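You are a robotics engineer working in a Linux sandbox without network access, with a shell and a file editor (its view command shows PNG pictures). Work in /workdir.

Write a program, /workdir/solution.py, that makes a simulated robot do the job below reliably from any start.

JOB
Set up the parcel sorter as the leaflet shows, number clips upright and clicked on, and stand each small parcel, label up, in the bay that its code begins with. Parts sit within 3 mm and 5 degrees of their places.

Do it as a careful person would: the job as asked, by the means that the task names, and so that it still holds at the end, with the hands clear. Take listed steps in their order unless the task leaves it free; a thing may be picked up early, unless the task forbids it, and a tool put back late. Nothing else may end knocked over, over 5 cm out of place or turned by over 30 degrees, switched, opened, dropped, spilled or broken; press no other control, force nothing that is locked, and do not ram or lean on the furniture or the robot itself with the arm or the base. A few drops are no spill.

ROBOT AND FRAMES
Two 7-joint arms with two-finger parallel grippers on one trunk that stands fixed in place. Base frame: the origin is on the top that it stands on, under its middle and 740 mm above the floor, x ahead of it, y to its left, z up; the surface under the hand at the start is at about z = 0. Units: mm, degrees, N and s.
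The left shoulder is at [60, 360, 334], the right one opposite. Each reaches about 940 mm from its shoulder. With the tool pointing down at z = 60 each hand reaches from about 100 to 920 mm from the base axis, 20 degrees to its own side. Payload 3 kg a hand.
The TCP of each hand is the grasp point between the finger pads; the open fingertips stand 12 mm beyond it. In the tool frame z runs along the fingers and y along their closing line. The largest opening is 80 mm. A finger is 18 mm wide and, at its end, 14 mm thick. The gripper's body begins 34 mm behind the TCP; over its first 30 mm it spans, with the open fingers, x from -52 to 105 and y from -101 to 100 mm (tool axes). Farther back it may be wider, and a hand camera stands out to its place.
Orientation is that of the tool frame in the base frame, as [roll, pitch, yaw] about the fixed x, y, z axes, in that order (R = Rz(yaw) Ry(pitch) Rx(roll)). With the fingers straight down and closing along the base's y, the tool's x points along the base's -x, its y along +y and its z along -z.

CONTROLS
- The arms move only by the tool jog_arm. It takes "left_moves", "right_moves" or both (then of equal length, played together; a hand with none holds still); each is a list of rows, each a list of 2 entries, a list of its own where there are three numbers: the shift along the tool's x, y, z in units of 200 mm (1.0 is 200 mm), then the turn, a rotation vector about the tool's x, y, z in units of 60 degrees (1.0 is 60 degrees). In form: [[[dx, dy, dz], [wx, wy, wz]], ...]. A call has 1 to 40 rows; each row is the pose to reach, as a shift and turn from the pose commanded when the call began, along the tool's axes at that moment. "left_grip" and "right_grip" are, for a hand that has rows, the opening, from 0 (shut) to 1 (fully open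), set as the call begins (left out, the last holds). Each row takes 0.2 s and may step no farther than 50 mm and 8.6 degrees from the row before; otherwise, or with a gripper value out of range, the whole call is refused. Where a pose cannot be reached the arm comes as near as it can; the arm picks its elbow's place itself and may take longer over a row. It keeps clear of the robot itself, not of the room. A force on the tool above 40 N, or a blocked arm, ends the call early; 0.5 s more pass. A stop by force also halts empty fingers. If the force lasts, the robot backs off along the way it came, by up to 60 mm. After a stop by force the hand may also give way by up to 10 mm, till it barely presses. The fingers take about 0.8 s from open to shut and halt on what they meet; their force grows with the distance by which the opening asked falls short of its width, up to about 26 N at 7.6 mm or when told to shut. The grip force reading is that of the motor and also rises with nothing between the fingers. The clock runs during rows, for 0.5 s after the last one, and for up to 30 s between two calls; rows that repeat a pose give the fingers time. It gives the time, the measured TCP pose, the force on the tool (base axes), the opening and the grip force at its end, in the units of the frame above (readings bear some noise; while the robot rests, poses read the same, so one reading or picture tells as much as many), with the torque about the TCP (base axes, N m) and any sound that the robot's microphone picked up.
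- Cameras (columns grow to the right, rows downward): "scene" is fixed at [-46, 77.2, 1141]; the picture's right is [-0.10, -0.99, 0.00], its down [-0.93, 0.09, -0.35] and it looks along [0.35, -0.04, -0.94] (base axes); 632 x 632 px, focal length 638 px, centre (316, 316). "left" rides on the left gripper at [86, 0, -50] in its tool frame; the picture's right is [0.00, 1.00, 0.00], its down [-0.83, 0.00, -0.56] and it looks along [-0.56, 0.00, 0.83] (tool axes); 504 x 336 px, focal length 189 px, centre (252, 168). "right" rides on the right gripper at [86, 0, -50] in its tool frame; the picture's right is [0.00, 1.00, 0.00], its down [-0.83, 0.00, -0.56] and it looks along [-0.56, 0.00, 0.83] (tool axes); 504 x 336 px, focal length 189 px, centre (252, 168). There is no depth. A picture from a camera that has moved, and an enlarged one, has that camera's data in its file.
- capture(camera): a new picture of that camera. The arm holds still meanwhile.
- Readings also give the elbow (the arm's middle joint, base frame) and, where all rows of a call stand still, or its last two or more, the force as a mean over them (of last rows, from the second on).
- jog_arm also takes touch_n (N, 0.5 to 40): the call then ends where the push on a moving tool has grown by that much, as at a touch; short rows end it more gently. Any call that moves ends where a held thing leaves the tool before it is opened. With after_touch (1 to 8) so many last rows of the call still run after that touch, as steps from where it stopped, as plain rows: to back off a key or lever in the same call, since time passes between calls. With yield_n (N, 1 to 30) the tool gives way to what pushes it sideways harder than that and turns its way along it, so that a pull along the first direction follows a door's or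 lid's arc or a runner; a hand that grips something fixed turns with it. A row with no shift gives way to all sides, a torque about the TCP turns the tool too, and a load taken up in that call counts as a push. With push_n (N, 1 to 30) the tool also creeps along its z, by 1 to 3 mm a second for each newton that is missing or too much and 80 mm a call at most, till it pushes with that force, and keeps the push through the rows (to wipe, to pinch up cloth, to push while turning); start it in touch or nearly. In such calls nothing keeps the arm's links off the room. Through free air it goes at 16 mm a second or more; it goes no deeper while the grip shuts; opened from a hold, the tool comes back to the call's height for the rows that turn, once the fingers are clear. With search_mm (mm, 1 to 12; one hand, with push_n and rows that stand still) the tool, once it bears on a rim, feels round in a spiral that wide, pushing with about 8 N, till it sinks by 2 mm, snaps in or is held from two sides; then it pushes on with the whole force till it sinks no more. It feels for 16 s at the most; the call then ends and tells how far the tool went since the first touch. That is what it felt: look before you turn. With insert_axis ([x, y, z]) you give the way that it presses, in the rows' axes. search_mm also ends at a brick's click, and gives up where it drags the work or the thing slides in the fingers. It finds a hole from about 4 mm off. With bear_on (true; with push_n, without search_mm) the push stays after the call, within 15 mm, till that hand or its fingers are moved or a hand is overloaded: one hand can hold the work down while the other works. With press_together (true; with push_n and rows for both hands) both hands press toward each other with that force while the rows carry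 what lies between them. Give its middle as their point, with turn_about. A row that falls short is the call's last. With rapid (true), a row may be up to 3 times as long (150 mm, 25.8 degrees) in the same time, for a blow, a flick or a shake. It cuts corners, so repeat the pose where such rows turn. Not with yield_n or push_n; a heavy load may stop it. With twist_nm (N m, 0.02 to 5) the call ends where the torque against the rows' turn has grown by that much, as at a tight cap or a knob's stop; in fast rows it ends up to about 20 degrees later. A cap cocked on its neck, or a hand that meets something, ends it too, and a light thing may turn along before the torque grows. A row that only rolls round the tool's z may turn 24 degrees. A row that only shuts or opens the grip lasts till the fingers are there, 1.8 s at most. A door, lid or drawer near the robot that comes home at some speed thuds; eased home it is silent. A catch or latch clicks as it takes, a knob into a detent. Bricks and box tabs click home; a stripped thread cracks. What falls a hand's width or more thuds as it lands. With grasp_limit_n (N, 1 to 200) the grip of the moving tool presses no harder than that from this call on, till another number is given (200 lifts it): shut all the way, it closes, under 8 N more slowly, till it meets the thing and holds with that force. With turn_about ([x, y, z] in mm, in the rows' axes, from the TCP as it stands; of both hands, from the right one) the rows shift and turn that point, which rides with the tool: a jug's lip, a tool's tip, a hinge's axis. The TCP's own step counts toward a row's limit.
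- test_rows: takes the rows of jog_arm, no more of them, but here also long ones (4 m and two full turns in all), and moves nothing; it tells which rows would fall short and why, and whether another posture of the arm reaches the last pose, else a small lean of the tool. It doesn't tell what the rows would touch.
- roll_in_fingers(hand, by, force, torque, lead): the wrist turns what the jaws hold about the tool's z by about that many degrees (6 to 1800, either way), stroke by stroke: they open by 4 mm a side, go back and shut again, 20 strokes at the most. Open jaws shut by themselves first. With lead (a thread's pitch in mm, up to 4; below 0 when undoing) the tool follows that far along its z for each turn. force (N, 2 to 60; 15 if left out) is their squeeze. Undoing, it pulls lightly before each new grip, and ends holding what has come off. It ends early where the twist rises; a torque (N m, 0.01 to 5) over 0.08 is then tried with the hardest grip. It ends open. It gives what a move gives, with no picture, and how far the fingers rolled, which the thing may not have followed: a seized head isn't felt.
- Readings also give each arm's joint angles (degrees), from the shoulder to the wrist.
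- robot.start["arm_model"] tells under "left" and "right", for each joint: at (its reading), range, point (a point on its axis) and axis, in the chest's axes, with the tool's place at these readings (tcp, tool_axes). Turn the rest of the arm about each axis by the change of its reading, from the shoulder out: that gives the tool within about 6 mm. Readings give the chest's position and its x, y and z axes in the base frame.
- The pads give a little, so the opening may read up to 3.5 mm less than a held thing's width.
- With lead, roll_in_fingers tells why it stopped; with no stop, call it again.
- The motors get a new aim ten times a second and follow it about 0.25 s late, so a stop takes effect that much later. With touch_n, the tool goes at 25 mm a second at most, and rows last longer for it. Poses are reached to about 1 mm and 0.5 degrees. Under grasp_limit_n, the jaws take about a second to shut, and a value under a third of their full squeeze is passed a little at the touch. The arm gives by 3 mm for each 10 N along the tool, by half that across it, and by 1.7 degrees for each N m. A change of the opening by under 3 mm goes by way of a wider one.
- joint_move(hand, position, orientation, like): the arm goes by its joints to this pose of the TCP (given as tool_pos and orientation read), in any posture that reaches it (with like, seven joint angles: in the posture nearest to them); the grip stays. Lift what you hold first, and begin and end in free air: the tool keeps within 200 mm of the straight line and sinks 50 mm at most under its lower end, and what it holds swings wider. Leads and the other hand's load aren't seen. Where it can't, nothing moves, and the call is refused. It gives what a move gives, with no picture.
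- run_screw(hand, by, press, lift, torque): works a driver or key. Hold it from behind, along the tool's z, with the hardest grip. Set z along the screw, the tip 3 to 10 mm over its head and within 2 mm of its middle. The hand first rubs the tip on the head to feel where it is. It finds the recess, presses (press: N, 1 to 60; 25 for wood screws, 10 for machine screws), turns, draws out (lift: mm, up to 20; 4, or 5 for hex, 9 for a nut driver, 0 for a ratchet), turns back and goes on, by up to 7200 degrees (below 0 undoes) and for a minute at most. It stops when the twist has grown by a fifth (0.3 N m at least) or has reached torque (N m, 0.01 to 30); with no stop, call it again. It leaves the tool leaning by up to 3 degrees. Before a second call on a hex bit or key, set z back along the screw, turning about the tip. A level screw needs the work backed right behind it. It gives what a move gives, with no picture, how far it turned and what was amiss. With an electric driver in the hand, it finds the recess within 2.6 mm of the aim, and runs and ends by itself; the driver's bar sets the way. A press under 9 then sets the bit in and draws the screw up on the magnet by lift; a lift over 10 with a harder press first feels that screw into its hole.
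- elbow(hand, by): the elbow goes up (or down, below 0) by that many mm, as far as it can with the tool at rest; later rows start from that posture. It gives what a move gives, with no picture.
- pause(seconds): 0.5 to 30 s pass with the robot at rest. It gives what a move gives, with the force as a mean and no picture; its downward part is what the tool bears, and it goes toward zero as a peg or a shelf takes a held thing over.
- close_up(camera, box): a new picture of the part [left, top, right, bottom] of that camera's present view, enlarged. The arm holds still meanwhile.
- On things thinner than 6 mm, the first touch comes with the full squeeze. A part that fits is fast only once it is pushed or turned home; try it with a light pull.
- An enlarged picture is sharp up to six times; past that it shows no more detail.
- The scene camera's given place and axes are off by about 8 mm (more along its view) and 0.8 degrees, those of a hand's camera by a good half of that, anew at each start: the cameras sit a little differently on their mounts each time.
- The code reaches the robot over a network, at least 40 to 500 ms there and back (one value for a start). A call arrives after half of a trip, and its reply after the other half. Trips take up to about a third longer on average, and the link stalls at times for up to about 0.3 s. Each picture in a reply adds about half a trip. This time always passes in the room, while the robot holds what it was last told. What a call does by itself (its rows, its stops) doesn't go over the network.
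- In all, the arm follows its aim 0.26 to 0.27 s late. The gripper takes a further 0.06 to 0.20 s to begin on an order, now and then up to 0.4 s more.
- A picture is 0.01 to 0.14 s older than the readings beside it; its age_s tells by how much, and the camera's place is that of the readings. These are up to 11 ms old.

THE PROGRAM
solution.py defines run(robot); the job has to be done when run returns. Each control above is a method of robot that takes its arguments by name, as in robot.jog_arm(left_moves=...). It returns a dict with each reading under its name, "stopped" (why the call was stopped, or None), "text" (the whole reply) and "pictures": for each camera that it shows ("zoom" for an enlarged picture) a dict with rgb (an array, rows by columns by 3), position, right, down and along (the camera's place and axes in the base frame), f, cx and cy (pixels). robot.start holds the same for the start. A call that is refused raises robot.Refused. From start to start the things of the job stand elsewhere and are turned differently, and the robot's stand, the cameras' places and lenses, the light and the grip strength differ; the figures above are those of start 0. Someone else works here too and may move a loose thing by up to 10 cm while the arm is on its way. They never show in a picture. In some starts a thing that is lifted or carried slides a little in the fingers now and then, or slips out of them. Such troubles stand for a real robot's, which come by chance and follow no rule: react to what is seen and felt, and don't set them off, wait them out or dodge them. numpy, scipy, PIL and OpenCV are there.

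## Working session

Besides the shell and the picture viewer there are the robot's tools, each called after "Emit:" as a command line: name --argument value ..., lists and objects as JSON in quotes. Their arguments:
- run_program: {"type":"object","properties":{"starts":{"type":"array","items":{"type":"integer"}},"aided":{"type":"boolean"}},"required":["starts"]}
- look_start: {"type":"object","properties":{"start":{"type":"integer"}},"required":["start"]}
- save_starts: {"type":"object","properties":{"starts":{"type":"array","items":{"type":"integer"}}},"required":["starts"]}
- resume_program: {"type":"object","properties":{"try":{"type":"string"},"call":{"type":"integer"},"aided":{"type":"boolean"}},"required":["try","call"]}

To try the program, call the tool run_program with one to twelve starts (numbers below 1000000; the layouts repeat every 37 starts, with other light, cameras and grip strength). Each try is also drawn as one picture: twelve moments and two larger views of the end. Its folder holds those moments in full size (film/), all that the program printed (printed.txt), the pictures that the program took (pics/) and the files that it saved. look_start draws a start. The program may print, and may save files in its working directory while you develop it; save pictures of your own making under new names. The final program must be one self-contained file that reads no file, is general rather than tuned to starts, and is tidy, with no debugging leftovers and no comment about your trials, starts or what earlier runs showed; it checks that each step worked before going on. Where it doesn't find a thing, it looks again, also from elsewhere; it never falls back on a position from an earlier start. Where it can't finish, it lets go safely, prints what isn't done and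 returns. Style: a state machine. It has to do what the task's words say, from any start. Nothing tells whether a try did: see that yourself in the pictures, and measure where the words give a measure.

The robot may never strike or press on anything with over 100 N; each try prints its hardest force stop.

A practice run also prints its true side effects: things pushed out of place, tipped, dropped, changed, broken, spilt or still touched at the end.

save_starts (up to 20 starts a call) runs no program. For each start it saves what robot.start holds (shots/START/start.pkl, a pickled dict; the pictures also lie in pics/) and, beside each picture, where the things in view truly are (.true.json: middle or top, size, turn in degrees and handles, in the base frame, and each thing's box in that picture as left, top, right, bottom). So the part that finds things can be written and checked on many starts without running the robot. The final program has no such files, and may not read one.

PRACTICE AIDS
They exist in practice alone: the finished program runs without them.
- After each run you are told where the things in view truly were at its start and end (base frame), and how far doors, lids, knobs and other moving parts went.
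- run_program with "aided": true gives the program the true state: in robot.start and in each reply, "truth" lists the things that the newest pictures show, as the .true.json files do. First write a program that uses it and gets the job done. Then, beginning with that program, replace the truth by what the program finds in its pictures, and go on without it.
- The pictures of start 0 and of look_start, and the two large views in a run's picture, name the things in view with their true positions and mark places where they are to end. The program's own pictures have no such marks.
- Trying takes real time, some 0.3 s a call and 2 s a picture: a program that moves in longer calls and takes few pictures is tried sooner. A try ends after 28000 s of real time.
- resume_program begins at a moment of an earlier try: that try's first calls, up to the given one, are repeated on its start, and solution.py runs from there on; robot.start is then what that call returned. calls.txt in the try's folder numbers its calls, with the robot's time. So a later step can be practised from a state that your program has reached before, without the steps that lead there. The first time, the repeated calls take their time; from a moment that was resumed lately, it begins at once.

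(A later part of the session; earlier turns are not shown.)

```bash
cd /workdir && cat src/e_planner.py src/e_transfer.py
```

```text
# ---------------------------------------------------------------------------- postures and routes

@dataclass(eq=False)
class Viewpoint:
    hand: object
    heading: float
    slope: float
    joints: np.ndarray
    park: tuple
    strain: float


class Navigator:
    """Finds postures and routes that keep the arms clear of the bench and of the robot itself."""

    def __init__(self, world, hands):
        self.world, self.hands = world, hands

    def other(self, hand):
        return next(h for h in self.hands if h is not hand)

    def parking(self, hand, spheres):
        """The park in which the other arm is best out of the way of these spheres, and the gap."""
        idle, options = self.other(hand), []
        for park in sorted(PARKS, key=lambda park: park != idle.parked):
            options.append((park, sphere_gap(idle.arm.parked_spheres(park), spheres).min()))
            if options[-1][1] > 70:
                break
        return max(options, key=lambda option: option[1])

    def posture(self, hand, tools, obstacles):
        """Joints for the first tool pose from which the others can be reached, parking and strain."""
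        arm = hand.arm
        options = []
        for tool in reversed(tools):
            options.insert(0, arm.postures(tool))
            if not len(options[0][0]):
                return None
        chains, strain = [options[0][0][::2]], options[0][1][::2]
        for others, other_strain in options[1:]:
            steps = np.abs(chains[-1][:, None] - others)
            effort = other_strain + np.maximum(0, steps[..., 4] + steps[..., 6] - 20) / 25
            chains.append(others[effort.argmin(1)])
            strain = strain + effort.min(1)
        spheres = arm.spheres(np.stack(chains, 1))
        links = spheres[..., arm.LINKS, :]
        own_gap = sphere_gap(spheres[..., arm.TRUNK, :], spheres[..., arm.DISTAL, :]).min(1)
        strain = strain / len(tools) + np.maximum(0, 35 - own_gap) / 8
        usable = np.flatnonzero((own_gap > 12) & (obstacles.clearance(links[..., :3], links[..., 3]).min(1) > 8))
        for index in usable[np.argsort(strain[usable])][::3]:
            park, gap = self.parking(hand, spheres[index])
            if gap > 33:
                return chains[0][index], park, strain[index] + max(0, 60 - gap) / 8
        return None

    def path_gap(self, hand, start, end, obstacles):
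        """The gaps that the moving arm keeps along a straight way between two postures."""
        arm, idle, load = hand.arm, self.other(hand), hand.load
        count = int(max(np.abs(end - start).max() / 5, norm(arm.tool(end) - arm.tool(start)) / 18)) + 3
        joints = np.linspace(start, end, count)
        spheres = arm.spheres(joints)
        points = apply(arm.tool(joints), np.vstack([PALM[::3], finger_points(hand.width)[::2], load]))
        links = spheres[:, arm.LINKS]
        return np.min([obstacles.clearance(points), points[..., Z].min(-1),
                       obstacles.clearance(links[..., :3], links[..., 3]),
                       sphere_gap(spheres[:, arm.TRUNK], spheres[:, arm.DISTAL]),
                       sphere_gap(spheres, idle.arm.spheres(idle.joints)) - 13,
                       Obstacles().add_columns(self.hands).clearance(points[:, len(points[0]) - len(load) - 1:])], 0)

    def routes(self, hand, end, obstacles):
        """Clear ways to a posture, each as the postures to pass; the lowest and shortest come first."""
        arm, start = hand.arm, hand.joints

        def lifted(joints, height):
            tool = arm.tool(joints)
            if height <= tool[Z, 3] + 5:
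                return joints
            options, strain = arm.postures(raised(tool, height - tool[Z, 3]))
            return options[np.argmin(norm(options - joints, axis=1) / 30 + strain)] if len(options) else joints

        def drawn_in(joints):
            neutral = arm.upright(0, -20, 130, 70)
            neutral[[0, 6]] = joints[0] + joints[2], np.clip(joints[6] + joints[4], *arm.limits[6] + (5, -5))
            return neutral

        @lru_cache(None)
        def clear(a, b):
            gaps = self.path_gap(hand, np.array(a), np.array(b), obstacles)
            slack = np.minimum(np.arange(len(gaps)), np.arange(len(gaps))[::-1]) * 3.0
            return (gaps > np.minimum(14, min(gaps[0], gaps[-1]) - 1.5 + np.maximum(0, slack - 6))).all()

        low, high = sorted(arm.tool(joints)[Z, 3] for joints in (start, end))
        ways = [[]] + [[lifted(start, z), lifted(end, z)] for z in (high, low + 45, low + 90, low + 150, 330, 420)]
        ways += [[*first, drawn_in(start), drawn_in(end), *last] for z in (0, low + 70, low + 150, 330)
                 for first, last in [([lifted(start, z)], [lifted(end, z)])]]
        for stops in dict.fromkeys(tuple(dict.fromkeys(map(tuple, [start, *way, end]))) for way in ways):
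            if all(clear(a, b) for a, b in zip(stops, stops[1:])):
                yield np.array(stops[1:])

    def viewpoints(self, hand, target, distance, headings=range(0, 360, 30), slopes=(85, 70, 55, 40)):
        """Postures from which the hand's camera looks at a point."""
        obstacles = self.world.obstacles()
        for slope, heading in itertools.product(slopes, headings):
            camera = turn(Z, heading) @ DOWN @ turn(Y, slope - 90) @ turn(Z, 90) @ turn(X, -8)
            sight = turn(Z, heading) @ turn(Y, slope) @ (distance, 0, 0)
            tool = pose(target - sight, camera) @ inverse(hand.lens)
            if hand.within_reach(tool) and obstacles.clearance(apply(tool, np.vstack([PALM, finger_points(80)]))) > 20:
                found = self.posture(hand, [tool], obstacles)
                if found:
                    yield Viewpoint(hand, heading, slope, *found)


# ---------------------------------------------------------------------------- planning the transfers

CARRY_HEIGHT = {"short divider": 78, "long divider": 78, "clip": 84, "parcel": 98}  # of a part's foot
DIVIDER_LEAN = 7.0  # how far the long divider can lean in its holder
LEAFLET_GIVES = (0, 12, 26)  # how far the hand may ease the leaflet back to make room
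PITCHES = {0: 0, 15: 1, -15: 1.2, 25: 2, -25: 2.4, 35: 3, -35: 4, 45: 4.5, -45: 5, 55: 6}  # of the tool, with their costs
PUSHER = 5.0  # the opening with which a part is pushed
DEAR = 11.0  # a transfer that costs more is only made if nothing better is found

# The turns that lay a box on each of its faces, upright first.
RESTS = [np.eye(3), turn(X, 90), turn(X, -90), turn(Y, 90), turn(Y, -90), turn(X, 180)]


@dataclass(eq=False)
class Grasp:
    tool: np.ndarray  # in the part's frame
    width: float
    cost: float
    tip: np.ndarray = field(default_factory=pose)  # how the part moves as the fingers shut, in its frame
    exact: bool = True


@dataclass(eq=False)
class Stance:
    """How an arm stands to take or leave a part: it comes straight down from hover to tool."""
    hand: object
    tool: np.ndarray
    lift: float
    joints: np.ndarray
    park: tuple  # where the other arm waits
    opening: float
    cost: float

    @property
    def hover(self):
        return raised(self.tool, self.lift)


@dataclass(eq=False)
class Transfer:
    part: Part
    grasp: Grasp
    pick: Stance
    goal: np.ndarray
    put: Stance
    cost: float
    final: bool = False
    give: float = 0


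def resting(part, rotation, x, y, level=0.0):
    return pose((x, y, level + np.abs(rotation[Z]) @ part.size / 2), rotation)


def turns_needed(part, rotation):
    """How many transfers it takes to stand a part upright; each turns it about the line between the fingers."""
    if rotation[Z, Z] > 0.7:
        return 0
    return 1 if abs(rotation[Z, X]) > 0.7 or (part.kind == "clip" and rotation[Z, Z] > -0.7) else 2


def grasps(part, at):
    """Ways to hold a part that rests at this pose, the most natural first."""
    up_axis = np.argmax(np.abs(at[Z, :3]))
    up, height = np.eye(3)[up_axis] * np.sign(at[Z, up_axis]), part.size[up_axis]
    if part.is_divider:
        depths = {6: 0, 0: 0.5, -3: 1} if height > 10 else {-8.5: 0}
        offsets = {0: 0, 25: 1, 50: 2.5} if part.kind == "short divider" else {0: 0, 30: 1, 60: 3}
    elif part.kind == "clip":
        depths, offsets = {4: 0, 1.5: 0.3, -2: 1}, {0: 0, 5: 1}
    else:
        depths, offsets = {10: 0, 4: 0.3, 0: 0.6, -2.5: 1.2}, {0: 0, 6: 0.2, 18: 1.5, 30: 3}
    found = []
    for axis, side in itertools.product(range(3), (1, -1)):
        if axis == up_axis or part.size[axis] > FULLY_OPEN - 3:
            continue
        across = np.eye(3)[axis] * side
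        level = np.column_stack([np.cross(up, across), across, -up])
        for depth, offset, pitch in itertools.product(depths, {*offsets, *(-o for o in offsets)}, PITCHES):
            if abs(offset) + 9 <= np.abs(level[:, X]) @ part.size / 2:
                tool = pose(up * (height / 2 - depth) + level[:, X] * offset, level @ turn(Y, pitch))
                found.append(Grasp(tool, part.size[axis], depths[depth] + offsets[abs(offset)] + PITCHES[pitch]))
    if part.kind == "long divider" and up_axis == Z:
        foot = pose(-up * height / 2)
        found += [Grasp(g.tool, g.width, g.cost + 0.5, foot @ pose(rotation=turn(X, lean)) @ inverse(foot))
                  for g in found for lean in (DIVIDER_LEAN, -DIVIDER_LEAN)]
    return sorted(found, key=lambda grasp: grasp.cost)


def rough_grasps(part, at, step=15):
    """Grasps of a clip askew or off its middle, which do to get it out of a tight place."""
    found, top = [], at[Z, 3] + np.abs(at[Z, :3]) @ part.size / 2
    pitches = [pitch for pitch in PITCHES if abs(pitch) < 40 and part.kind == "clip"]
    for yaw, depth, pitch in itertools.product(range(0, 360, step), (4, -2), pitches):
        tool = inverse(at) @ flat(*at[:2, 3], top - depth, yaw) @ pose(rotation=DOWN @ turn(Y, pitch))
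        found += [Grasp(tool, 24, 3 + abs(shift) / 15 + (depth < 0) + PITCHES[pitch], pose(tool[:3, Y] * shift), exact=False)
                  for shift in (0, 20, -20)]
    return sorted(found, key=lambda grasp: grasp.cost)


def pushers(part, at, way):
    """Tool poses behind a part from which the fingers can push it this way, with their costs."""
    top = at[Z, 3] + np.abs(at[Z, :3]) @ part.size / 2
    behind = at[:3, 3] - way * (np.abs(way @ at[:3, :3]) @ part.size / 2 + 5)
    heading = np.degrees(np.arctan2(way[Y], way[X]))
    for pitch, quarter in itertools.product(PITCHES, range(4)):
        tool = flat(*behind[:2], max(top - 4, 14), heading + 90 * quarter) @ pose(rotation=DOWN @ turn(Y, pitch))
        fingers = apply(tool, finger_points(PUSHER))
        ahead = (fingers[fingers[:, Z] < top + 4] - behind) @ way
        yield shifted(tool, -way * ahead.max()), PITCHES[pitch] + quarter % 2


class Planner:
    """Decides which part is moved next, with which grasp and to where."""

    def __init__(self, navigator):
        self.navigator, self.world, self.hands = navigator, navigator.world, navigator.hands

    def room(self, part, at, tool, obstacles, plays=(9, 6, 4, 2.5, 1.5), least_gap=0.3, width=None):
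        """The opening and a cost for tightness, or None where the gripper does not fit."""
        palm = apply(tool, PALM)
        if palm[:, Z].min() < 5 or apply(tool, finger_points(20))[:, Z].min() < 1.4:
            return None
        palm_gap = obstacles.clearance(palm, enough=14)
        if palm_gap < 2.5 or (np.abs(apply(inverse(at), palm)) < part.size / 2 + 3).all(1).any():
            return None
        if width is None:
            width = 2 * np.abs(apply(inverse(tool) @ at, corners(part.size))[:, Y]).max()
        options = []
        for play in plays:
            opening = round(min(width + 2 * play, FULLY_OPEN), 1)
            gap = obstacles.clearance(apply(tool, finger_points(opening)), enough=6)
            if gap > least_gap:
                tightness = (6 - gap) * 0.5 + max(0, min(6, plays[0]) - play) * 0.4
                options.append((tightness + 3 * max(0, least_gap + 1.2 - min(gap, play)), opening))
            if gap == 6:
                break
        if not options:
            return None
        cost, opening = min(options)
        return opening, cost + (14 - palm_gap) * 0.25

    def stance(self, hand, part, at, tool, room, obstacles, then=()):
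        opening, cost = room
        usual = max(45, CARRY_HEIGHT[part.kind] - apply(at, corners(part.size))[:, Z].min())
        for lift, extra in ((usual, 0), (48, 1.5))[:1 + (usual > 55)]:
            found = self.navigator.posture(hand, [raised(tool, lift), raised(tool, lift / 2), *then, tool], obstacles)
            if found:
                joints, park, strain = found
                cost += strain + extra + part.misgivings(hand, tool)
                return Stance(hand, tool, lift, joints, park, opening, cost)
        return None

    def picks(self, part, at, candidates, obstacles):
        """Each way to take a part with one of the candidate grasps, as a grasp and a stance."""
        for grasp in candidates:
            tool = at @ grasp.tip @ grasp.tool
            able = [hand for hand in self.hands if hand.within_reach(tool)]
            room = able and self.room(part, at, tool, obstacles)
            for hand in able if room else ():
                stance = self.stance(hand, part, at, tool, room, obstacles)
                if stance:
                    stance.cost += grasp.cost + 0.4 * (hand.parked is not None)
                    yield grasp, stance

    def easiest(self, part, at, candidates, obstacles, limit=np.inf):
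        """The cheapest pick under the limit, or None."""
        best = None
        for grasp, stance in self.picks(part, at, (g for g in candidates if g.cost + 1 < limit), obstacles):
            if stance.cost < limit:
                best, limit = (grasp, stance), stance.cost
        return best

    def hardness(self, part, at, obstacles, limit=20):
        """The cost of the easiest pick by the part's middle, up to the limit."""
        central = [g for g in grasps(part, at) if np.count_nonzero(g.tool[:3, 3]) <= 1]
        pick = self.easiest(part, at, central + rough_grasps(part, at, 30), obstacles, limit)
        return pick[1].cost if pick else limit

    def put(self, hand, part, goal, grasp, obstacles):
        tool = goal @ grasp.tool
        room = tool[Z, Z] < -0.5 and hand.within_reach(tool) and self.room(part, goal, tool, obstacles, (4, 2.5, 1.5), -1.5)
        return self.stance(hand, part, goal, tool, room, obstacles) if room else None

    def cheapest(self, part, picks, goals, obstacles):
        """The best transfer from one of the picks to one of the goals, or None."""
        best, least = None, np.inf
        for grasp, pick in picks:
            for goal in goals if pick.cost < least else ():
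                put = self.put(pick.hand, part, goal, grasp, obstacles)
                if put and pick.cost + put.cost < least:
                    least = pick.cost + put.cost
                    best = Transfer(part, grasp, pick, goal, put, least)
        return best

    def direct(self, part, at, obstacles, limit=20):
        """The best way to fit an upright part with a single grasp, or None."""
        best, places = None, part.places(self.world.tray)
        for pick in self.picks(part, at, (g for g in grasps(part, at) if g.cost + 2.5 < limit), obstacles):
            transfer = self.cheapest(part, [pick], places, obstacles) if pick[1].cost < limit else None
            if transfer and transfer.cost < limit:
                best, limit = replace(transfer, final=True), transfer.cost
        return best

    def free_spots(self, part):
        """Places on the table with room round them, the handiest first."""
        spots = lattice(220, 900, 20) + (380, 0, 0)
        gaps = self.world.obstacles([part]).add_columns(self.hands).clearance(spots[:, None], enough=130)
        gaps -= max(part.size) / 2
        reach = np.array([np.abs(norm(spots - hand.arm.shoulder * (1, 1, 0), axis=1) - 460) for hand in self.hands])
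        scores = reach.min(0) / 150 + np.maximum(0, reach.max(0) - 200) / 150 - np.minimum(gaps, 85) / 25
        scores += (norm(spots - part.pose[:3, 3], axis=1) + norm(spots - self.world.tray[:3, 3], axis=1)) / 600
        chosen = []
        for index in np.argsort(scores):
            if gaps[index] > 25 and len(chosen) < 6 and all(norm(spots[index] - spot) > 110 for spot in chosen):
                chosen.append(spots[index])
        return chosen

    def good_picks(self, part, obstacles):
        """The best pick of each sort, the cheapest first."""
        sorts, at = {}, part.pose
        picks = list(self.picks(part, at, (g for g in grasps(part, at) if g.cost < 8), obstacles))
        rough = self.easiest(part, at, rough_grasps(part, at), obstacles, min([20] + [s.cost for _, s in picks]))
        for grasp, stance in sorted(picks + [rough] * bool(rough), key=lambda pick: pick[1].cost):
            sort = (stance.hand, *np.round(grasp.tool[:3, Y]), *np.round(grasp.tool[:3, Z] * 3))
            sorts.setdefault(sort, (grasp, stance))
        return list(sorts.values())

    def aside(self, part, obstacles):
        """A transfer to a free spot, from which the part can be fitted or is nearer to upright."""
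        picks, needed = self.good_picks(part, obstacles), turns_needed(part, part.pose)
        rests = [rest for rest in RESTS if turns_needed(part, rest) == max(0, needed - 1)]
        best, least = None, 40
        for count, spot in enumerate(self.free_spots(part) if picks else ()):
            goals = [resting(part, turn(Z, yaw) @ rest, *spot[:2]) for yaw in range(0, 360, 45) for rest in rests]
            options = filter(None, (self.cheapest(part, picks, [goal], obstacles) for goal in goals))
            for transfer in sorted(options, key=lambda transfer: transfer.cost)[:4]:
                onward = self.direct(part, transfer.goal, obstacles, least - transfer.cost) if needed < 2 else transfer
                if onward and transfer.cost + onward.cost < least:
                    best, least = transfer, transfer.cost + onward.cost
            if best and (count > 1 or least < picks[0][1].cost + 7):
                break
        return best and replace(best, cost=least + 2)

    def shove(self, part, obstacles):
        """A push along the table after which the part is easier to take."""
        at, ends = part.pose, []
        fixed = self.world.obstacles([part]).add_columns(self.hands)
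        skin = apply(at, box_surface(-part.size / 2, part.size / 2, 10))
        least_gap = min(4, fixed.clearance(skin) - 0.5)
        for way in np.r_[at[:3, :3].T, -at[:3, :3].T]:
            for distance in (35, 70, 110) if abs(way[Z]) < 0.3 else ():
                if fixed.clearance(skin + way * distance) < least_gap:
                    break
                goal, limit = shifted(at, way * distance), min([17] + [end[0] for end in ends]) + 3
                ends.append((self.hardness(part, goal, obstacles, limit) + distance / 60, way, distance, goal))
        best, least = None, np.inf
        for hardness, way, distance, goal in sorted(ends, key=lambda end: end[0]):
            for (tool, cost), hand in itertools.product(pushers(part, at, way), self.hands):
                if hardness + cost > least or not hand.within_reach(tool):
                    continue
                shifts = way * np.array([[0], [0.5], [1]]) * (distance + 5)
                rooms = [self.room(part, shifted(at, s), shifted(tool, s), obstacles, (PUSHER / 2,), width=0) for s in shifts]
                end = shifted(tool, shifts[-1])
                stance = all(rooms) and self.stance(hand, part, at, tool, max(rooms), obstacles, [raised(end, 40), end])
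                if stance and hardness + cost + stance.cost / 2 < least:
                    least = hardness + cost + stance.cost / 2
                    best = Transfer(part, None, stance, goal, replace(stance, tool=end), least + 5)
        return best

    def options(self, part):
        """Transfers that bring a part nearer to its place, the simplest first; some are None."""
        world = self.world
        by_leaflet = norm(apply(inverse(world.leaflet), part.pose[:3, 3]) / (110, 330, np.inf), np.inf) < 1
        for give in LEAFLET_GIVES[:1 + 2 * by_leaflet]:
            obstacles = world.obstacles([part], give)
            for find in (lambda: part.upright and self.direct(part, part.pose, obstacles),
                         lambda: not part.is_divider and self.aside(part, obstacles)):
                transfer = find()
                yield transfer and replace(transfer, give=give, cost=transfer.cost + give / 8)
        obstacles = world.obstacles([part])
        hardness = self.hardness(part, part.pose, obstacles)
        if hardness < 8:
            return
        for other in world.parts:
            if not (other is part or other.done or other.is_divider or other.pose is None
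                    or norm(other.pose[:3, 3] - part.pose[:3, 3]) > 190):
                eased = self.hardness(part, part.pose, world.obstacles([part, other]))
                transfer = eased < hardness - 3 and self.clear_away(other)
                yield transfer and replace(transfer, cost=eased + transfer.pick.cost / 2 + 4)
        if not part.is_divider:
            yield self.shove(part, obstacles)

    def clear_away(self, part):
        obstacles = self.world.obstacles([part])
        return self.aside(part, obstacles) or self.shove(part, obstacles)

    def plan(self, part):
        """The next transfer on behalf of a part, or None."""
        found = []
        for transfer in filter(None, self.options(part)):
            found.append(transfer)
            if transfer.cost < DEAR:
                break
        return min(found, key=lambda transfer: transfer.cost, default=None)

    def shut_in(self, part, others):
        """The other parts that are much harder to take once this one is in its place."""
        place = part.places(self.world.tray)[0]
        near = [other for other in others if other is not part and other.pose is not None
                and other.kind == "clip" and norm(other.pose[:3, 3] - place[:3, 3]) < 140]
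        return [other for other in near
                if self.hardness(other, other.pose, self.world.obstacles([part, other]).add_box(place, part.size))
                > self.hardness(other, other.pose, self.world.obstacles([part, other])) + 1.5]
```

```bash
cd /workdir && cat src/h_mover.py src/j_skills.py src/k_job.py
```

```text
# ---------------------------------------------------------------------------- moving about

class Mover:
    """Takes the arms from place to place."""

    def __init__(self, navigator):
        self.navigator, self.world, self.hands = navigator, navigator.world, navigator.hands

    def travel(self, hand, joints):
        """Goes to a posture by the first clear way that the robot agrees to, and tells whether it got there."""
        for _ in range(3):
            start = hand.joints
            for way in self.navigator.routes(hand, joints, self.world.obstacles(without=[hand.part])):
                if all(hand.swing(stop) for stop in way):
                    return True
                if np.abs(hand.joints - start).max() > 2:
                    break
            else:
                break
        return False

    def park(self, hand, park):
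        if hand.parked == park:
            return
        if not self.travel(hand, hand.arm.upright(*park)):
            other = self.navigator.other(hand)
            if not (any(self.travel(other, other.arm.upright(*aside)) for aside in PARKS)
                    and self.travel(hand, hand.arm.upright(*park))):
                raise Setback(f"there is no clear way to park the {hand.name} arm")
        hand.parked = park

    def go(self, stand):
        """Takes up a stance or a viewpoint."""
        hand, idle = stand.hand, self.navigator.other(stand.hand)
        sweep = idle.arm.spheres(np.linspace(idle.joints, idle.arm.upright(*stand.park), 8))
        if idle.parked != stand.park and not hand.part and sphere_gap(sweep, hand.arm.spheres(hand.joints)).min() < 60:
            self.travel(hand, hand.arm.upright(*PARKS[0]))
        self.park(idle, stand.park)
        if not self.travel(hand, stand.joints):
            raise Setback(f"there is no clear way for the {hand.name} arm")

    def visit(self, viewpoints, cost):
        """Goes to the cheapest viewpoint that can be reached, and returns it, or None."""
        for viewpoint in sorted(viewpoints, key=cost)[:3]:
            try:
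                self.go(viewpoint)
                return viewpoint
            except Setback:
                continue
        return None

    def overlook(self, target, distance, heading=0, slope=85):
        """Brings either hand's camera to look at a point; returns that hand, or None."""
        headings = heading + np.array([0, 30, -30, 60, -60, 120, -120, 180])
        viewpoints = [v for hand in self.hands for v in self.navigator.viewpoints(hand, target, distance, headings)]
        viewpoint = self.visit(viewpoints, lambda v: v.strain + abs(v.slope - slope) / 8
                               + angle_between(v.heading, heading) / 60 + 0.5 * (v.hand.parked is not None))
        return viewpoint and viewpoint.hand


# ---------------------------------------------------------------------------- handling parts

IN_GRIP = np.array([1, 0, 1, 0, 1, 0])  # the shifts and turns of a part that shut fingers leave free
# Sideways trials in the tool's frame when a part meets a rim on its way in.
FEELERS = ((0, 0), (1.5, 0), (-1.5, 0), (0, 1.2), (0, -1.2), (3, 0), (-3, 0))
SLOT_DEPTH, PEG_HEIGHT = WALL_TOP - FLOOR, PEG_TOP - WALL_TOP


class Skills:
    """Takes, pushes and fits parts, checking each step."""

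    def __init__(self, eyes):
        self.eyes, self.mover, self.world = eyes, eyes.mover, eyes.world
        self.first_sight = None  # how the camera showed the held part before any slide

    def reach(self, transfer):
        """Checks that the part is still there and brings the fingers down to it."""
        part, stance, hand = transfer.part, transfer.pick, transfer.pick.hand
        hand.open()
        self.mover.go(stance)
        expected = part.pose
        if not self.eyes.confirm(hand, part) or max(difference(part.pose, expected)) > 5:
            raise Setback(f"{part} is not where it was")
        tool = part.pose @ inverse(expected) @ stance.tool
        hand.jog(raised(tool, stance.lift), hold=3, opening=stance.opening)
        touch = 12 if transfer.give else 5
        if hand.jog(raised(tool, 3), step=5, touch_n=touch)["stopped"] or not hand.creep(tool, touch):
            raise Setback(f"the hand met something on its way to {part}")
        if not hand.arrived(tool):
            raise Setback(f"the {hand.name} arm does not reach {part}")
        return tool

    def push(self, transfer):
        stance, hand = transfer.pick, transfer.pick.hand
        way = transfer.put.tool[:3, 3] - stance.tool[:3, 3]
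        hand.jog(shifted(self.reach(transfer), way), step=5, touch_n=8)
        hand.jog(shifted(hand.aim, -4 * way / norm(way)))
        hand.jog(raised(hand.aim, stance.lift), step=12)
        transfer.part.pose = transfer.goal

    def take(self, transfer):
        part, grasp, hand = transfer.part, transfer.grasp, transfer.pick.hand
        tool = self.reach(transfer)
        hand.grip(0)
        if abs(hand.width + 1 - grasp.width) > (3 if grasp.exact else 10):
            raise Setback(f"the fingers did not shut on {part}")
        miss = untwist(inverse(hand.tool) @ tool)
        hand.part, hand.held, hand.held_width = part, twist(miss * IN_GRIP) @ inverse(grasp.tool), hand.width
        self.first_sight = self.eyes.held_pose(hand, hand.held)
        if difference(self.first_sight, hand.held)[0] > 3:
            hand.held = self.first_sight
        hand.jog(raised(hand.aim, transfer.pick.lift), step=12)
        self.check_hold(hand)

    def check_hold(self, hand):
        if not hand.holding:
            raise Setback(f"{hand.part} slipped out of the fingers")

    def follow_slide(self, hand):
        """Looks whether the part has slid in the fingers, and allows for it."""
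        self.check_hold(hand)
        sight = self.eyes.held_pose(hand, self.first_sight)
        slide = untwist(sight @ inverse(self.first_sight)) * IN_GRIP
        if np.abs(slide).max() > 1.5:
            hand.held, self.first_sight = twist(slide) @ hand.held, sight

    def put(self, stance, goal, final):
        """Carries the held part to the goal and leaves it there."""
        hand, part = stance.hand, stance.hand.part
        self.mover.go(stance)
        fit = self.stand if not final or part.kind == "parcel" else self.slot_in if part.is_divider else self.click_on
        feeler = 0
        for _ in range(len(FEELERS) + 2 if final else 3):
            self.follow_slide(hand)
            tool = goal @ inverse(hand.held) @ pose((*FEELERS[feeler % len(FEELERS)], 0))
            if fit(hand, tool):
                self.let_go(hand, stance.opening, stance.lift)
                part.pose = goal
                return
            feeler += not self.feel_end(hand)
            hand.jog(raised(hand.aim, 10))
        raise Setback(f"{part} does not go into its place")

    def approach(self, hand, tool, height):
        """Brings the held part to a height over its place, unless it touches something first."""
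        level = max(hand.aim[Z, 3] - tool[Z, 3], height)
        hand.jog(raised(tool, level))
        if level > height + 1:
            hand.jog(raised(tool, height), step=5, touch_n=3)
        self.check_hold(hand)

    def sink(self, hand, bottom, push, tilt=np.inf):
        """Goes down in short steps, giving way sideways. Tells whether the part bore on something on the way."""
        while hand.aim[Z, 3] > bottom:
            sideways = hand.force * (1, 1, 0)
            hand.jog(shifted(hand.aim, 0.15 * sideways * (norm(sideways) > 2.5) - (0, 0, 2.5)), hold=2)
            self.check_hold(hand)
            if hand.force[Z] > push or abs(hand.moment @ hand.tool[:3, Y]) > tilt:
                return True
        return False

    def stand(self, hand, tool):
        """Stands the held part on the table or the tray's floor, afresh if it comes down off its mark."""
        loose = hand.part.is_divider  # it has to be pressed level, and may have slid in the fingers unseen
        self.approach(hand, tool, 14 if loose else 5)
        for again in range(4):
            if again:
                hand.jog(raised(tool, 2))
            self.sink(hand, tool[Z, 3] - 12, 7 if loose else 2.5)
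            miss = hand.tool[:3, 3] - tool[:3, 3]
            if miss[Z] > 3 or norm(miss[:2]) < 0.8 or loose:
                break
        return miss[Z] < (8.5 if loose else 3)

    def slot_in(self, hand, tool):
        """Lowers a divider into its slots, with a light touch where its ends enter them."""
        self.approach(hand, tool, SLOT_DEPTH + 6)
        if not self.sink(hand, tool[Z, 3] + SLOT_DEPTH - 7, 4, tilt=160):
            self.sink(hand, tool[Z, 3] - 12, 8)
        return hand.tool[Z, 3] < tool[Z, 3] + 9

    def feel_end(self, hand):
        """If one end of a short divider bears on a wall, that end is farther out than was thought."""
        force = hand.force
        bearing = hand.tool[:3, 3] + np.cross(force, hand.moment) / max(force @ force, 1)
        along = apply(inverse(hand.tool @ hand.held), bearing)[X]
        caught = hand.part.kind == "short divider" and abs(along) > 30
        if caught:
            hand.held = hand.held @ pose((1.6 * np.sign(along), 0, 0))
        return caught

    def click_on(self, hand, tool):
        """Presses a clip on its peg, and tells whether it was heard to snap home."""
        self.approach(hand, tool, PEG_HEIGHT + 5)
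        if self.sink(hand, tool[Z, 3] + PEG_HEIGHT - 2, 9) and hand.tool[Z, 3] > tool[Z, 3] + PEG_HEIGHT - 1.5:
            return False
        heard, seat = "", raised(hand.aim, tool[Z, 3] - hand.aim[Z, 3])
        for height in (4.5, 1.5, -2.5):
            reply = hand.jog(raised(seat, height), step=1.5, touch_n=20)
            heard += str(reply.get("heard"))
            if reply["stopped"]:
                break
        return "snap" in heard

    def let_go(self, hand, opening, lift):
        hand.jog(raised(hand.aim, np.clip(hand.force[Z], 0, 15) * 0.25))
        hand.grip(max(opening, hand.width + 4), hold=2)
        hand.part = None
        hand.jog(raised(hand.aim, 4))
        hand.jog(raised(hand.aim, lift - 4), step=12)
        hand.open()

    def set_down(self, hand):
        """Leaves the held part on whatever lies below it."""
        part = hand.part
        hand.jog(raised(hand.aim, 14 - hand.aim[Z, 3]), step=12, touch_n=4)
        part.forget(hand.tool)
        self.let_go(hand, hand.width + 10, 80)


# ---------------------------------------------------------------------------- the job

PATIENCE = 8  # setbacks with one part before it is given up


class Job:
    """The state machine. Each state is a method that returns the next state."""

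    def __init__(self, robot):
        readings = dict(robot.start)
        self.hands = [Hand(robot, name, readings) for name in ("left", "right")]
        self.world = World()
        navigator = Navigator(self.world, self.hands)
        self.planner, self.mover = Planner(navigator), Mover(navigator)
        self.eyes = Eyes(self.mover)
        self.skills = Skills(self.eyes)
        self.part, self.transfer = None, None
        self.false_starts, self.inspections = 0, 0

    def run(self):
        state = self.raise_hands
        while state:
            try:
                state = state()
            except Setback as setback:
                print(f"Setback: {setback}.")
                state = self.after_setback(state)
        for part in self.world.parts:
            if not part.done:
                print(f"Not done: {part}.")

    def after_setback(self, state):
        if state == self.finish:
            return None
        if self.part is None:
            self.false_starts += 1
            return self.raise_hands if self.false_starts < 3 else self.finish
        self.part.setbacks += 1
        if state in (self.take, self.push, self.put):
            stance = self.transfer.put if state == self.put else self.transfer.pick
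            self.transfer.part.failures.append((stance.hand, stance.tool))
            return self.recover
        return {self.recover: self.give_way, self.give_way: self.look_again}.get(state, self.choose)

    def raise_hands(self):
        for hand in self.hands:
            hand.jog(raised(hand.aim, max(1, 380 - hand.aim[Z, 3])), step=45)
        return self.find_tray

    def find_tray(self):
        self.eyes.find_tray()
        return self.calibrate

    def calibrate(self):
        for hand in sorted(self.hands, key=lambda hand: hand.parked is not None):
            self.eyes.photograph_tray(hand)
        self.eyes.calibrate()
        return self.survey

    def survey(self):
        self.eyes.find_leaflet()
        self.eyes.survey(self.world.parts, ZONES)
        self.world.surveyed = True
        return self.choose

    def choose(self):
        """Picks the next part of the leaflet's first unfinished step."""
        to_do = [part for part in self.world.parts if not part.done and part.setbacks < PATIENCE]
        if not to_do:
            return self.inspect
        self.part = next((part for part in to_do if part.pose is None), None)
        if self.part:
            return self.find_part
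        step = sorted((part for part in to_do if part.step == to_do[0].step), key=lambda part: part.setbacks // 3)
        self.part = next((part for part in step if not self.planner.shut_in(part, step)), step[0])
        return self.plan

    def find_part(self):
        self.eyes.find_again(self.part)
        if self.part.pose is None:
            self.part.setbacks += 3
            raise Setback(f"{self.part} is not to be seen")
        return self.choose

    def plan(self):
        shut_in = self.planner.shut_in(self.part, [part for part in self.world.parts if not part.done])
        self.transfer = (shut_in and self.planner.clear_away(shut_in[0])) or self.planner.plan(self.part)
        self.part.transfers += 1
        if self.transfer is None or self.part.transfers > 3 * PATIENCE:
            self.part.setbacks += 2
            raise Setback(f"there is no way to move {self.part}")
        return self.take if self.transfer.grasp else self.push

    def push(self):
        self.skills.push(self.transfer)
        return self.check

    def take(self):
        self.skills.take(self.transfer)
        return self.put

    def put(self):
        self.skills.put(self.transfer.put, self.transfer.goal, self.transfer.final)
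        return self.check

    def check(self):
        """Looks at the part that was just left, and at the leaflet if that was eased back."""
        transfer, part, hand = self.transfer, self.transfer.part, self.transfer.pick.hand
        hand.open()
        if not self.eyes.confirm(hand, part):
            self.eyes.measure([part])
        part.done = transfer.final and part.fits(self.world.tray)
        if transfer.give:
            self.eyes.find_leaflet()
        if transfer.final and not part.done:
            raise Setback(f"{part} does not sit as it should")
        return self.choose

    def recover(self):
        """Takes a part that is still held back to where it came from, or draws the empty hand up."""
        transfer, part, hand = self.transfer, self.transfer.part, self.transfer.pick.hand
        if hand.holding:
            self.skills.put(transfer.pick, part.pose, final=False)
            if part.is_divider:
                part.forget(part.pose)
        else:
            if hand.part:
                part.forget(hand.tool)
            hand.part = None
            hand.grip(max(hand.width, transfer.pick.opening), hold=2)
            hand.jog(raised(hand.aim, max(1, transfer.pick.hover[Z, 3] - hand.aim[Z, 3])), step=12)
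        return self.look_again

    def give_way(self):
        hand = self.transfer.pick.hand
        if hand.part:
            self.skills.set_down(hand)
        return self.look_again

    def look_again(self):
        self.transfer.pick.hand.open()
        part = self.transfer.part
        self.eyes.recheck(part.last_place if part.pose is None else part.pose[:3, 3])
        return self.choose

    def inspect(self):
        """Measures all clips and parcels in the tray once more; any that is amiss is done again."""
        self.inspections += 1
        fitted = [part for part in self.world.parts if part.done and not part.is_divider]
        if self.inspections > 3:
            return self.finish
        self.eyes.measure(fitted)
        for part in fitted:
            part.done = part.fits(self.world.tray)
        return self.finish if all(part.done for part in fitted) else self.choose

    def finish(self):
        for hand in self.hands:
            self.mover.park(hand, PARKS[0])
        return None


def run(robot):
    Job(robot).run()
```

```bash
cd /workdir && cat src/i_eyes.py
```

```text
# ---------------------------------------------------------------------------- looking

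# Places to look at for loose parts, in the tray's frame; the likeliest come first.
ZONES = [(120, 370), (-30, 100), (0, -430), (-30, -170), (260, -380), (260, 330), (-150, 420), (-100, -680),
         (200, -680), (-220, -200), (-220, 150), (120, 0)]
TRAY_SPREAD, MOUNT_SPREAD = (20, 20, 2), (4, 4, 5, 0.5, 0.5, 0.5)  # how far off they may be before calibration


class Eyes:
    """Finds things with the hands' cameras and notes them in the world."""

    def __init__(self, mover):
        self.mover, self.navigator, self.world, self.hands = mover, mover.navigator, mover.world, mover.hands
        self.tray_pictures = []

    def wide_picture(self, hand):
        picture = hand.photograph()
        gains = picture.white_balance()
        picture.rgb *= np.float32(gains)
        hand.balance = hand.balance * gains
        return picture

    def find_tray(self):
        edges = tray_edges()
        for y, heading in ((-145, 0), (200, 0), (-450, 0), (-145, 60), (200, -60), (-450, 60)):
            hand = self.mover.overlook(np.array([300, y, 0]), 560, heading)
            if hand is None:
                continue
            picture = self.wide_picture(hand)
            poses = [flat(300, y, 0, yaw) for yaw in ((-4, 0, 4) if heading == 0 else range(-20, 21, 4))]
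            for at in edges.only(*edges.groups, every=2).scan(picture, poses, lattice(110, 420, 4), 3.2, keep=1):
                at = edges.settle(picture, at, 8)
                if sum(score > SURE for score in edges.agreement(picture, at).values()) >= 5:
                    self.world.tray = at
                    self.tray_pictures.append(picture)
                    return
        raise Setback("the tray is not to be seen")

    def photograph_tray(self, hand):
        """Takes pictures of the tray's digits from the sides that tell most about camera and tray."""
        tray = self.world.tray
        digits = np.array([(*xy, FLOOR) for xy in BAYS.values()])

        def information(viewpoint):
            def pixels(numbers):
                view = hand.view_from(hand.arm.tool(viewpoint.joints), twist(numbers[3:]))
                return view.project(apply(tray @ flat(*numbers[:2], 0, numbers[2]), digits))

            seen = pixels(np.zeros(9))
            slopes = np.array([(pixels(step / 100) - seen)[hand.view.clear(seen)].ravel() * 100 for step in np.eye(9)])
            return slopes @ slopes.T / 0.1 ** 2

        gains = {viewpoint: information(viewpoint) for y, distance in itertools.product((-130, 0, 130), (240, 420))
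                 for viewpoint in self.navigator.viewpoints(hand, apply(tray, (0, y, 0)), distance, slopes=(85, 60))}
        known = np.diag(np.array(TRAY_SPREAD + MOUNT_SPREAD, float) ** -2)
        for count in range(4):
            viewpoint = self.mover.visit(gains, lambda v: 0.15 * v.strain - np.linalg.slogdet(known + gains[v])[1])
            if viewpoint is None:
                raise Setback(f"the {hand.name} camera cannot be brought over the tray")
            known = known + gains.pop(viewpoint)
            if count == 0:
                self.wide_picture(hand)
            self.tray_pictures.append(hand.photograph(apply(tray, corners((120, 260, 12)))))

    def calibrate(self):
        """Works out how the cameras sit on their mounts, and where exactly the tray is."""
        edges, start = tray_edges(), self.world.tray

        def unpack(numbers):
            mounts = {hand: twist(numbers[3 + 6 * k:9 + 6 * k]) for k, hand in enumerate(self.hands)}
            return start @ flat(numbers[0], numbers[1], 0, numbers[2]), mounts

        def place(numbers, picture):
            tray, mounts = unpack(numbers)
            return picture.camera @ inverse(picture.stated @ mounts[picture.hand]) @ tray

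        numbers = edges.align(self.tray_pictures, place, TRAY_SPREAD + MOUNT_SPREAD * 2, 14)
        scores = [s for p in self.tray_pictures for s in edges.agreement(p, place(numbers, p)).values()]
        if np.median(scores) < 0.85:
            raise Setback("the pictures of the tray do not agree")
        self.world.tray, mounts = unpack(numbers)
        for hand in self.hands:
            hand.mount = mounts[hand]

    def find_leaflet(self):
        edges, expected = leaflet_edges(), self.world.tray @ flat(215, 0, 0)
        poses = [expected @ flat(0, 0, 0, yaw) for yaw in range(-14, 15, 2)]
        for heading in (0, 50, -50):
            hand = self.mover.overlook(apply(expected, (30, 0, 60)), 480, heading, slope=70)
            if hand is None:
                continue
            picture = self.wide_picture(hand)
            for at in edges.scan(picture, poses, lattice(60, 110, 4), 3.5):
                at = edges.settle(picture, at, 6)
                if sum(score > 0.8 for score in edges.agreement(picture, at).values()) >= 2:
                    self.world.leaflet = at
                    return
        raise Setback("the leaflet is not to be seen")

    def find_stored(self, hand, parts):
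        """Looks for dividers in their holders."""
        expected = [self.world.tray @ part.stored for part in parts]
        picture = hand.photograph(np.vstack([apply(at, corners(part.size + 50)) for at, part in zip(expected, parts)]))
        for part, near in zip(parts, expected):
            edges = part_edges(part)
            poses = [near @ flat(0, 0, 0, yaw) for yaw in (-2, 0, 2)]
            for at in edges.scan(picture, poses, lattice(16, 16, 2), 2, keep=1):
                at = edges.settle(picture, at, 3)
                if belief(part, [picture], at) > SURE:
                    along, across, *_, askew = untwist(inverse(near) @ at)
                    in_slot = abs(across) < 6 and abs(askew) < 3
                    part.pose = near @ pose((along * (abs(along) > 1.5), 0, 0)) if in_slot else at

    def explained(self, picture, pixel):
        """Whether a pixel shows a known part, the leaflet, the other kit or a wall."""
        world, known = self.world, Obstacles()
        for block in OTHER_KIT_BLOCKS + WALL_BLOCKS:
            known.add(world.tray, *block)
        for part in world.parts:
            if part.pose is not None and not part.is_divider:
                known.add_box(part.pose, part.size)
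        if world.leaflet is not None:
            depth, width, height = LEAFLET_SIZE
            known.add(world.leaflet, 10, depth, 10 - width / 2, width / 2 - 10, height, LEAFLET_LEAN)
        sight = np.array([picture.at_height(pixel, height) for height in range(12, 280, 6)])
        return known.clearance(sight) < 1

    def search(self, hand):
        """Looks for all missing clips and parcels from where the hand is."""
        wide = self.wide_picture(hand)
        for number in COLOURS:
            for pixel, area in sorted(colour_spots(wide, number), key=lambda spot: -spot[1]):
                missing = [p for p in self.world.parts if p.pose is None and p.number == number and not p.is_divider]
                middle = wide.at_height(pixel, 35)
                area /= wide.scale(pose(middle)) ** 2
                if not missing or not 130 < area < 9000 or self.explained(wide, pixel):
                    continue
                zoom = hand.photograph(middle + corners((150, 150, 30)))
                self.identify(zoom, zoom.project(middle), missing)

    def identify(self, zoom, pixel, parts):
        spots = [spot for spot in colour_spots(zoom, parts[0].number) if norm(spot[0] - pixel) < 50]
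        if spots:
            pixel = max(spots, key=lambda spot: spot[1])[0]
        for part in parts:
            at, score = recognise(part, zoom, pixel)
            if score > SURE and "digit" in part_edges(part).agreement(zoom, at):
                part.pose = at
                return

    def survey(self, wanted, zones, heading=0, distance=520):
        """Looks at zones of the bench until the wanted parts are found."""
        world = self.world
        for zone in zones:
            if all(part.pose is not None for part in wanted):
                return
            hand = self.mover.overlook(apply(world.tray, (*zone, 0)), distance, heading)
            if hand is None:
                continue
            for kind in ("short divider", "long divider"):
                parts = [part for part in world.parts if part.kind == kind and part.pose is None]
                if parts and norm(parts[0].stored[:2, 3] - zone) < 230:
                    self.find_stored(hand, parts)
            self.search(hand)

    def find_again(self, part):
        """Looks for a part round its last place first, then all over the bench from other sides."""
        if part.last_place is not None:
            for heading in (0, 90, -90):
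                self.survey([part], [apply(inverse(self.world.tray), part.last_place)[:2]], heading, 380)
        self.survey([part], ZONES, (70, -70, 0)[part.setbacks % 3], 420)

    def measure(self, parts):
        """Measures parts anew from above; a part that no view bears out is forgotten."""
        missed = []
        for heading in (0, 90, -90):
            hand = parts and self.mover.overlook(np.mean([part.pose[:3, 3] for part in parts], 0), 400, heading)
            if hand:
                parts = missed = [part for part in parts if not self.confirm(hand, part)]
        for part in missed:
            part.forget(part.pose)

    def recheck(self, place):
        """Measures the loose parts round a place where something went amiss."""
        self.measure([part for part in self.world.parts
                      if not part.done and part.pose is not None and norm(part.pose[:2, 3] - place[:2]) < 190])

    def confirm(self, hand, part):
        """Tells whether the hand's camera shows the part close to its pose, and refines that."""
        picture = hand.photograph(apply(part.pose, corners(part.size + 16)))
        seen = marks(part).settle(picture, part.pose, 5)
        if part.is_divider:  # its slots hold it more exactly than its rim shows it
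            return (marks(part).agreement(picture, seen).get("rim", 0) > SURE
                    and np.abs(untwist(inverse(part.pose) @ seen)[[1, 5]]).max() < 5)
        sure = belief(part, [picture], seen) > SURE
        part.pose = seen if sure else part.pose
        return sure

    def held_pose(self, hand, expected):
        """Where the picture shows the held part in the tool's frame. A divider is edge-on, and shows nothing."""
        part, tool = hand.part, hand.tool
        if part.is_divider:
            return expected
        picture = hand.photograph(apply(tool @ expected, corners(part.size + 24)))
        for reach in (4, 10):
            def place(six, _=None):
                return tool @ twist(six) @ expected

            at = place(marks(part).align([picture], place, (reach, 0.7, reach, 1, 2 * reach, 1), reach))
            if belief(part, [picture], at) > SURE:
                return inverse(tool) @ at
        return expected
```

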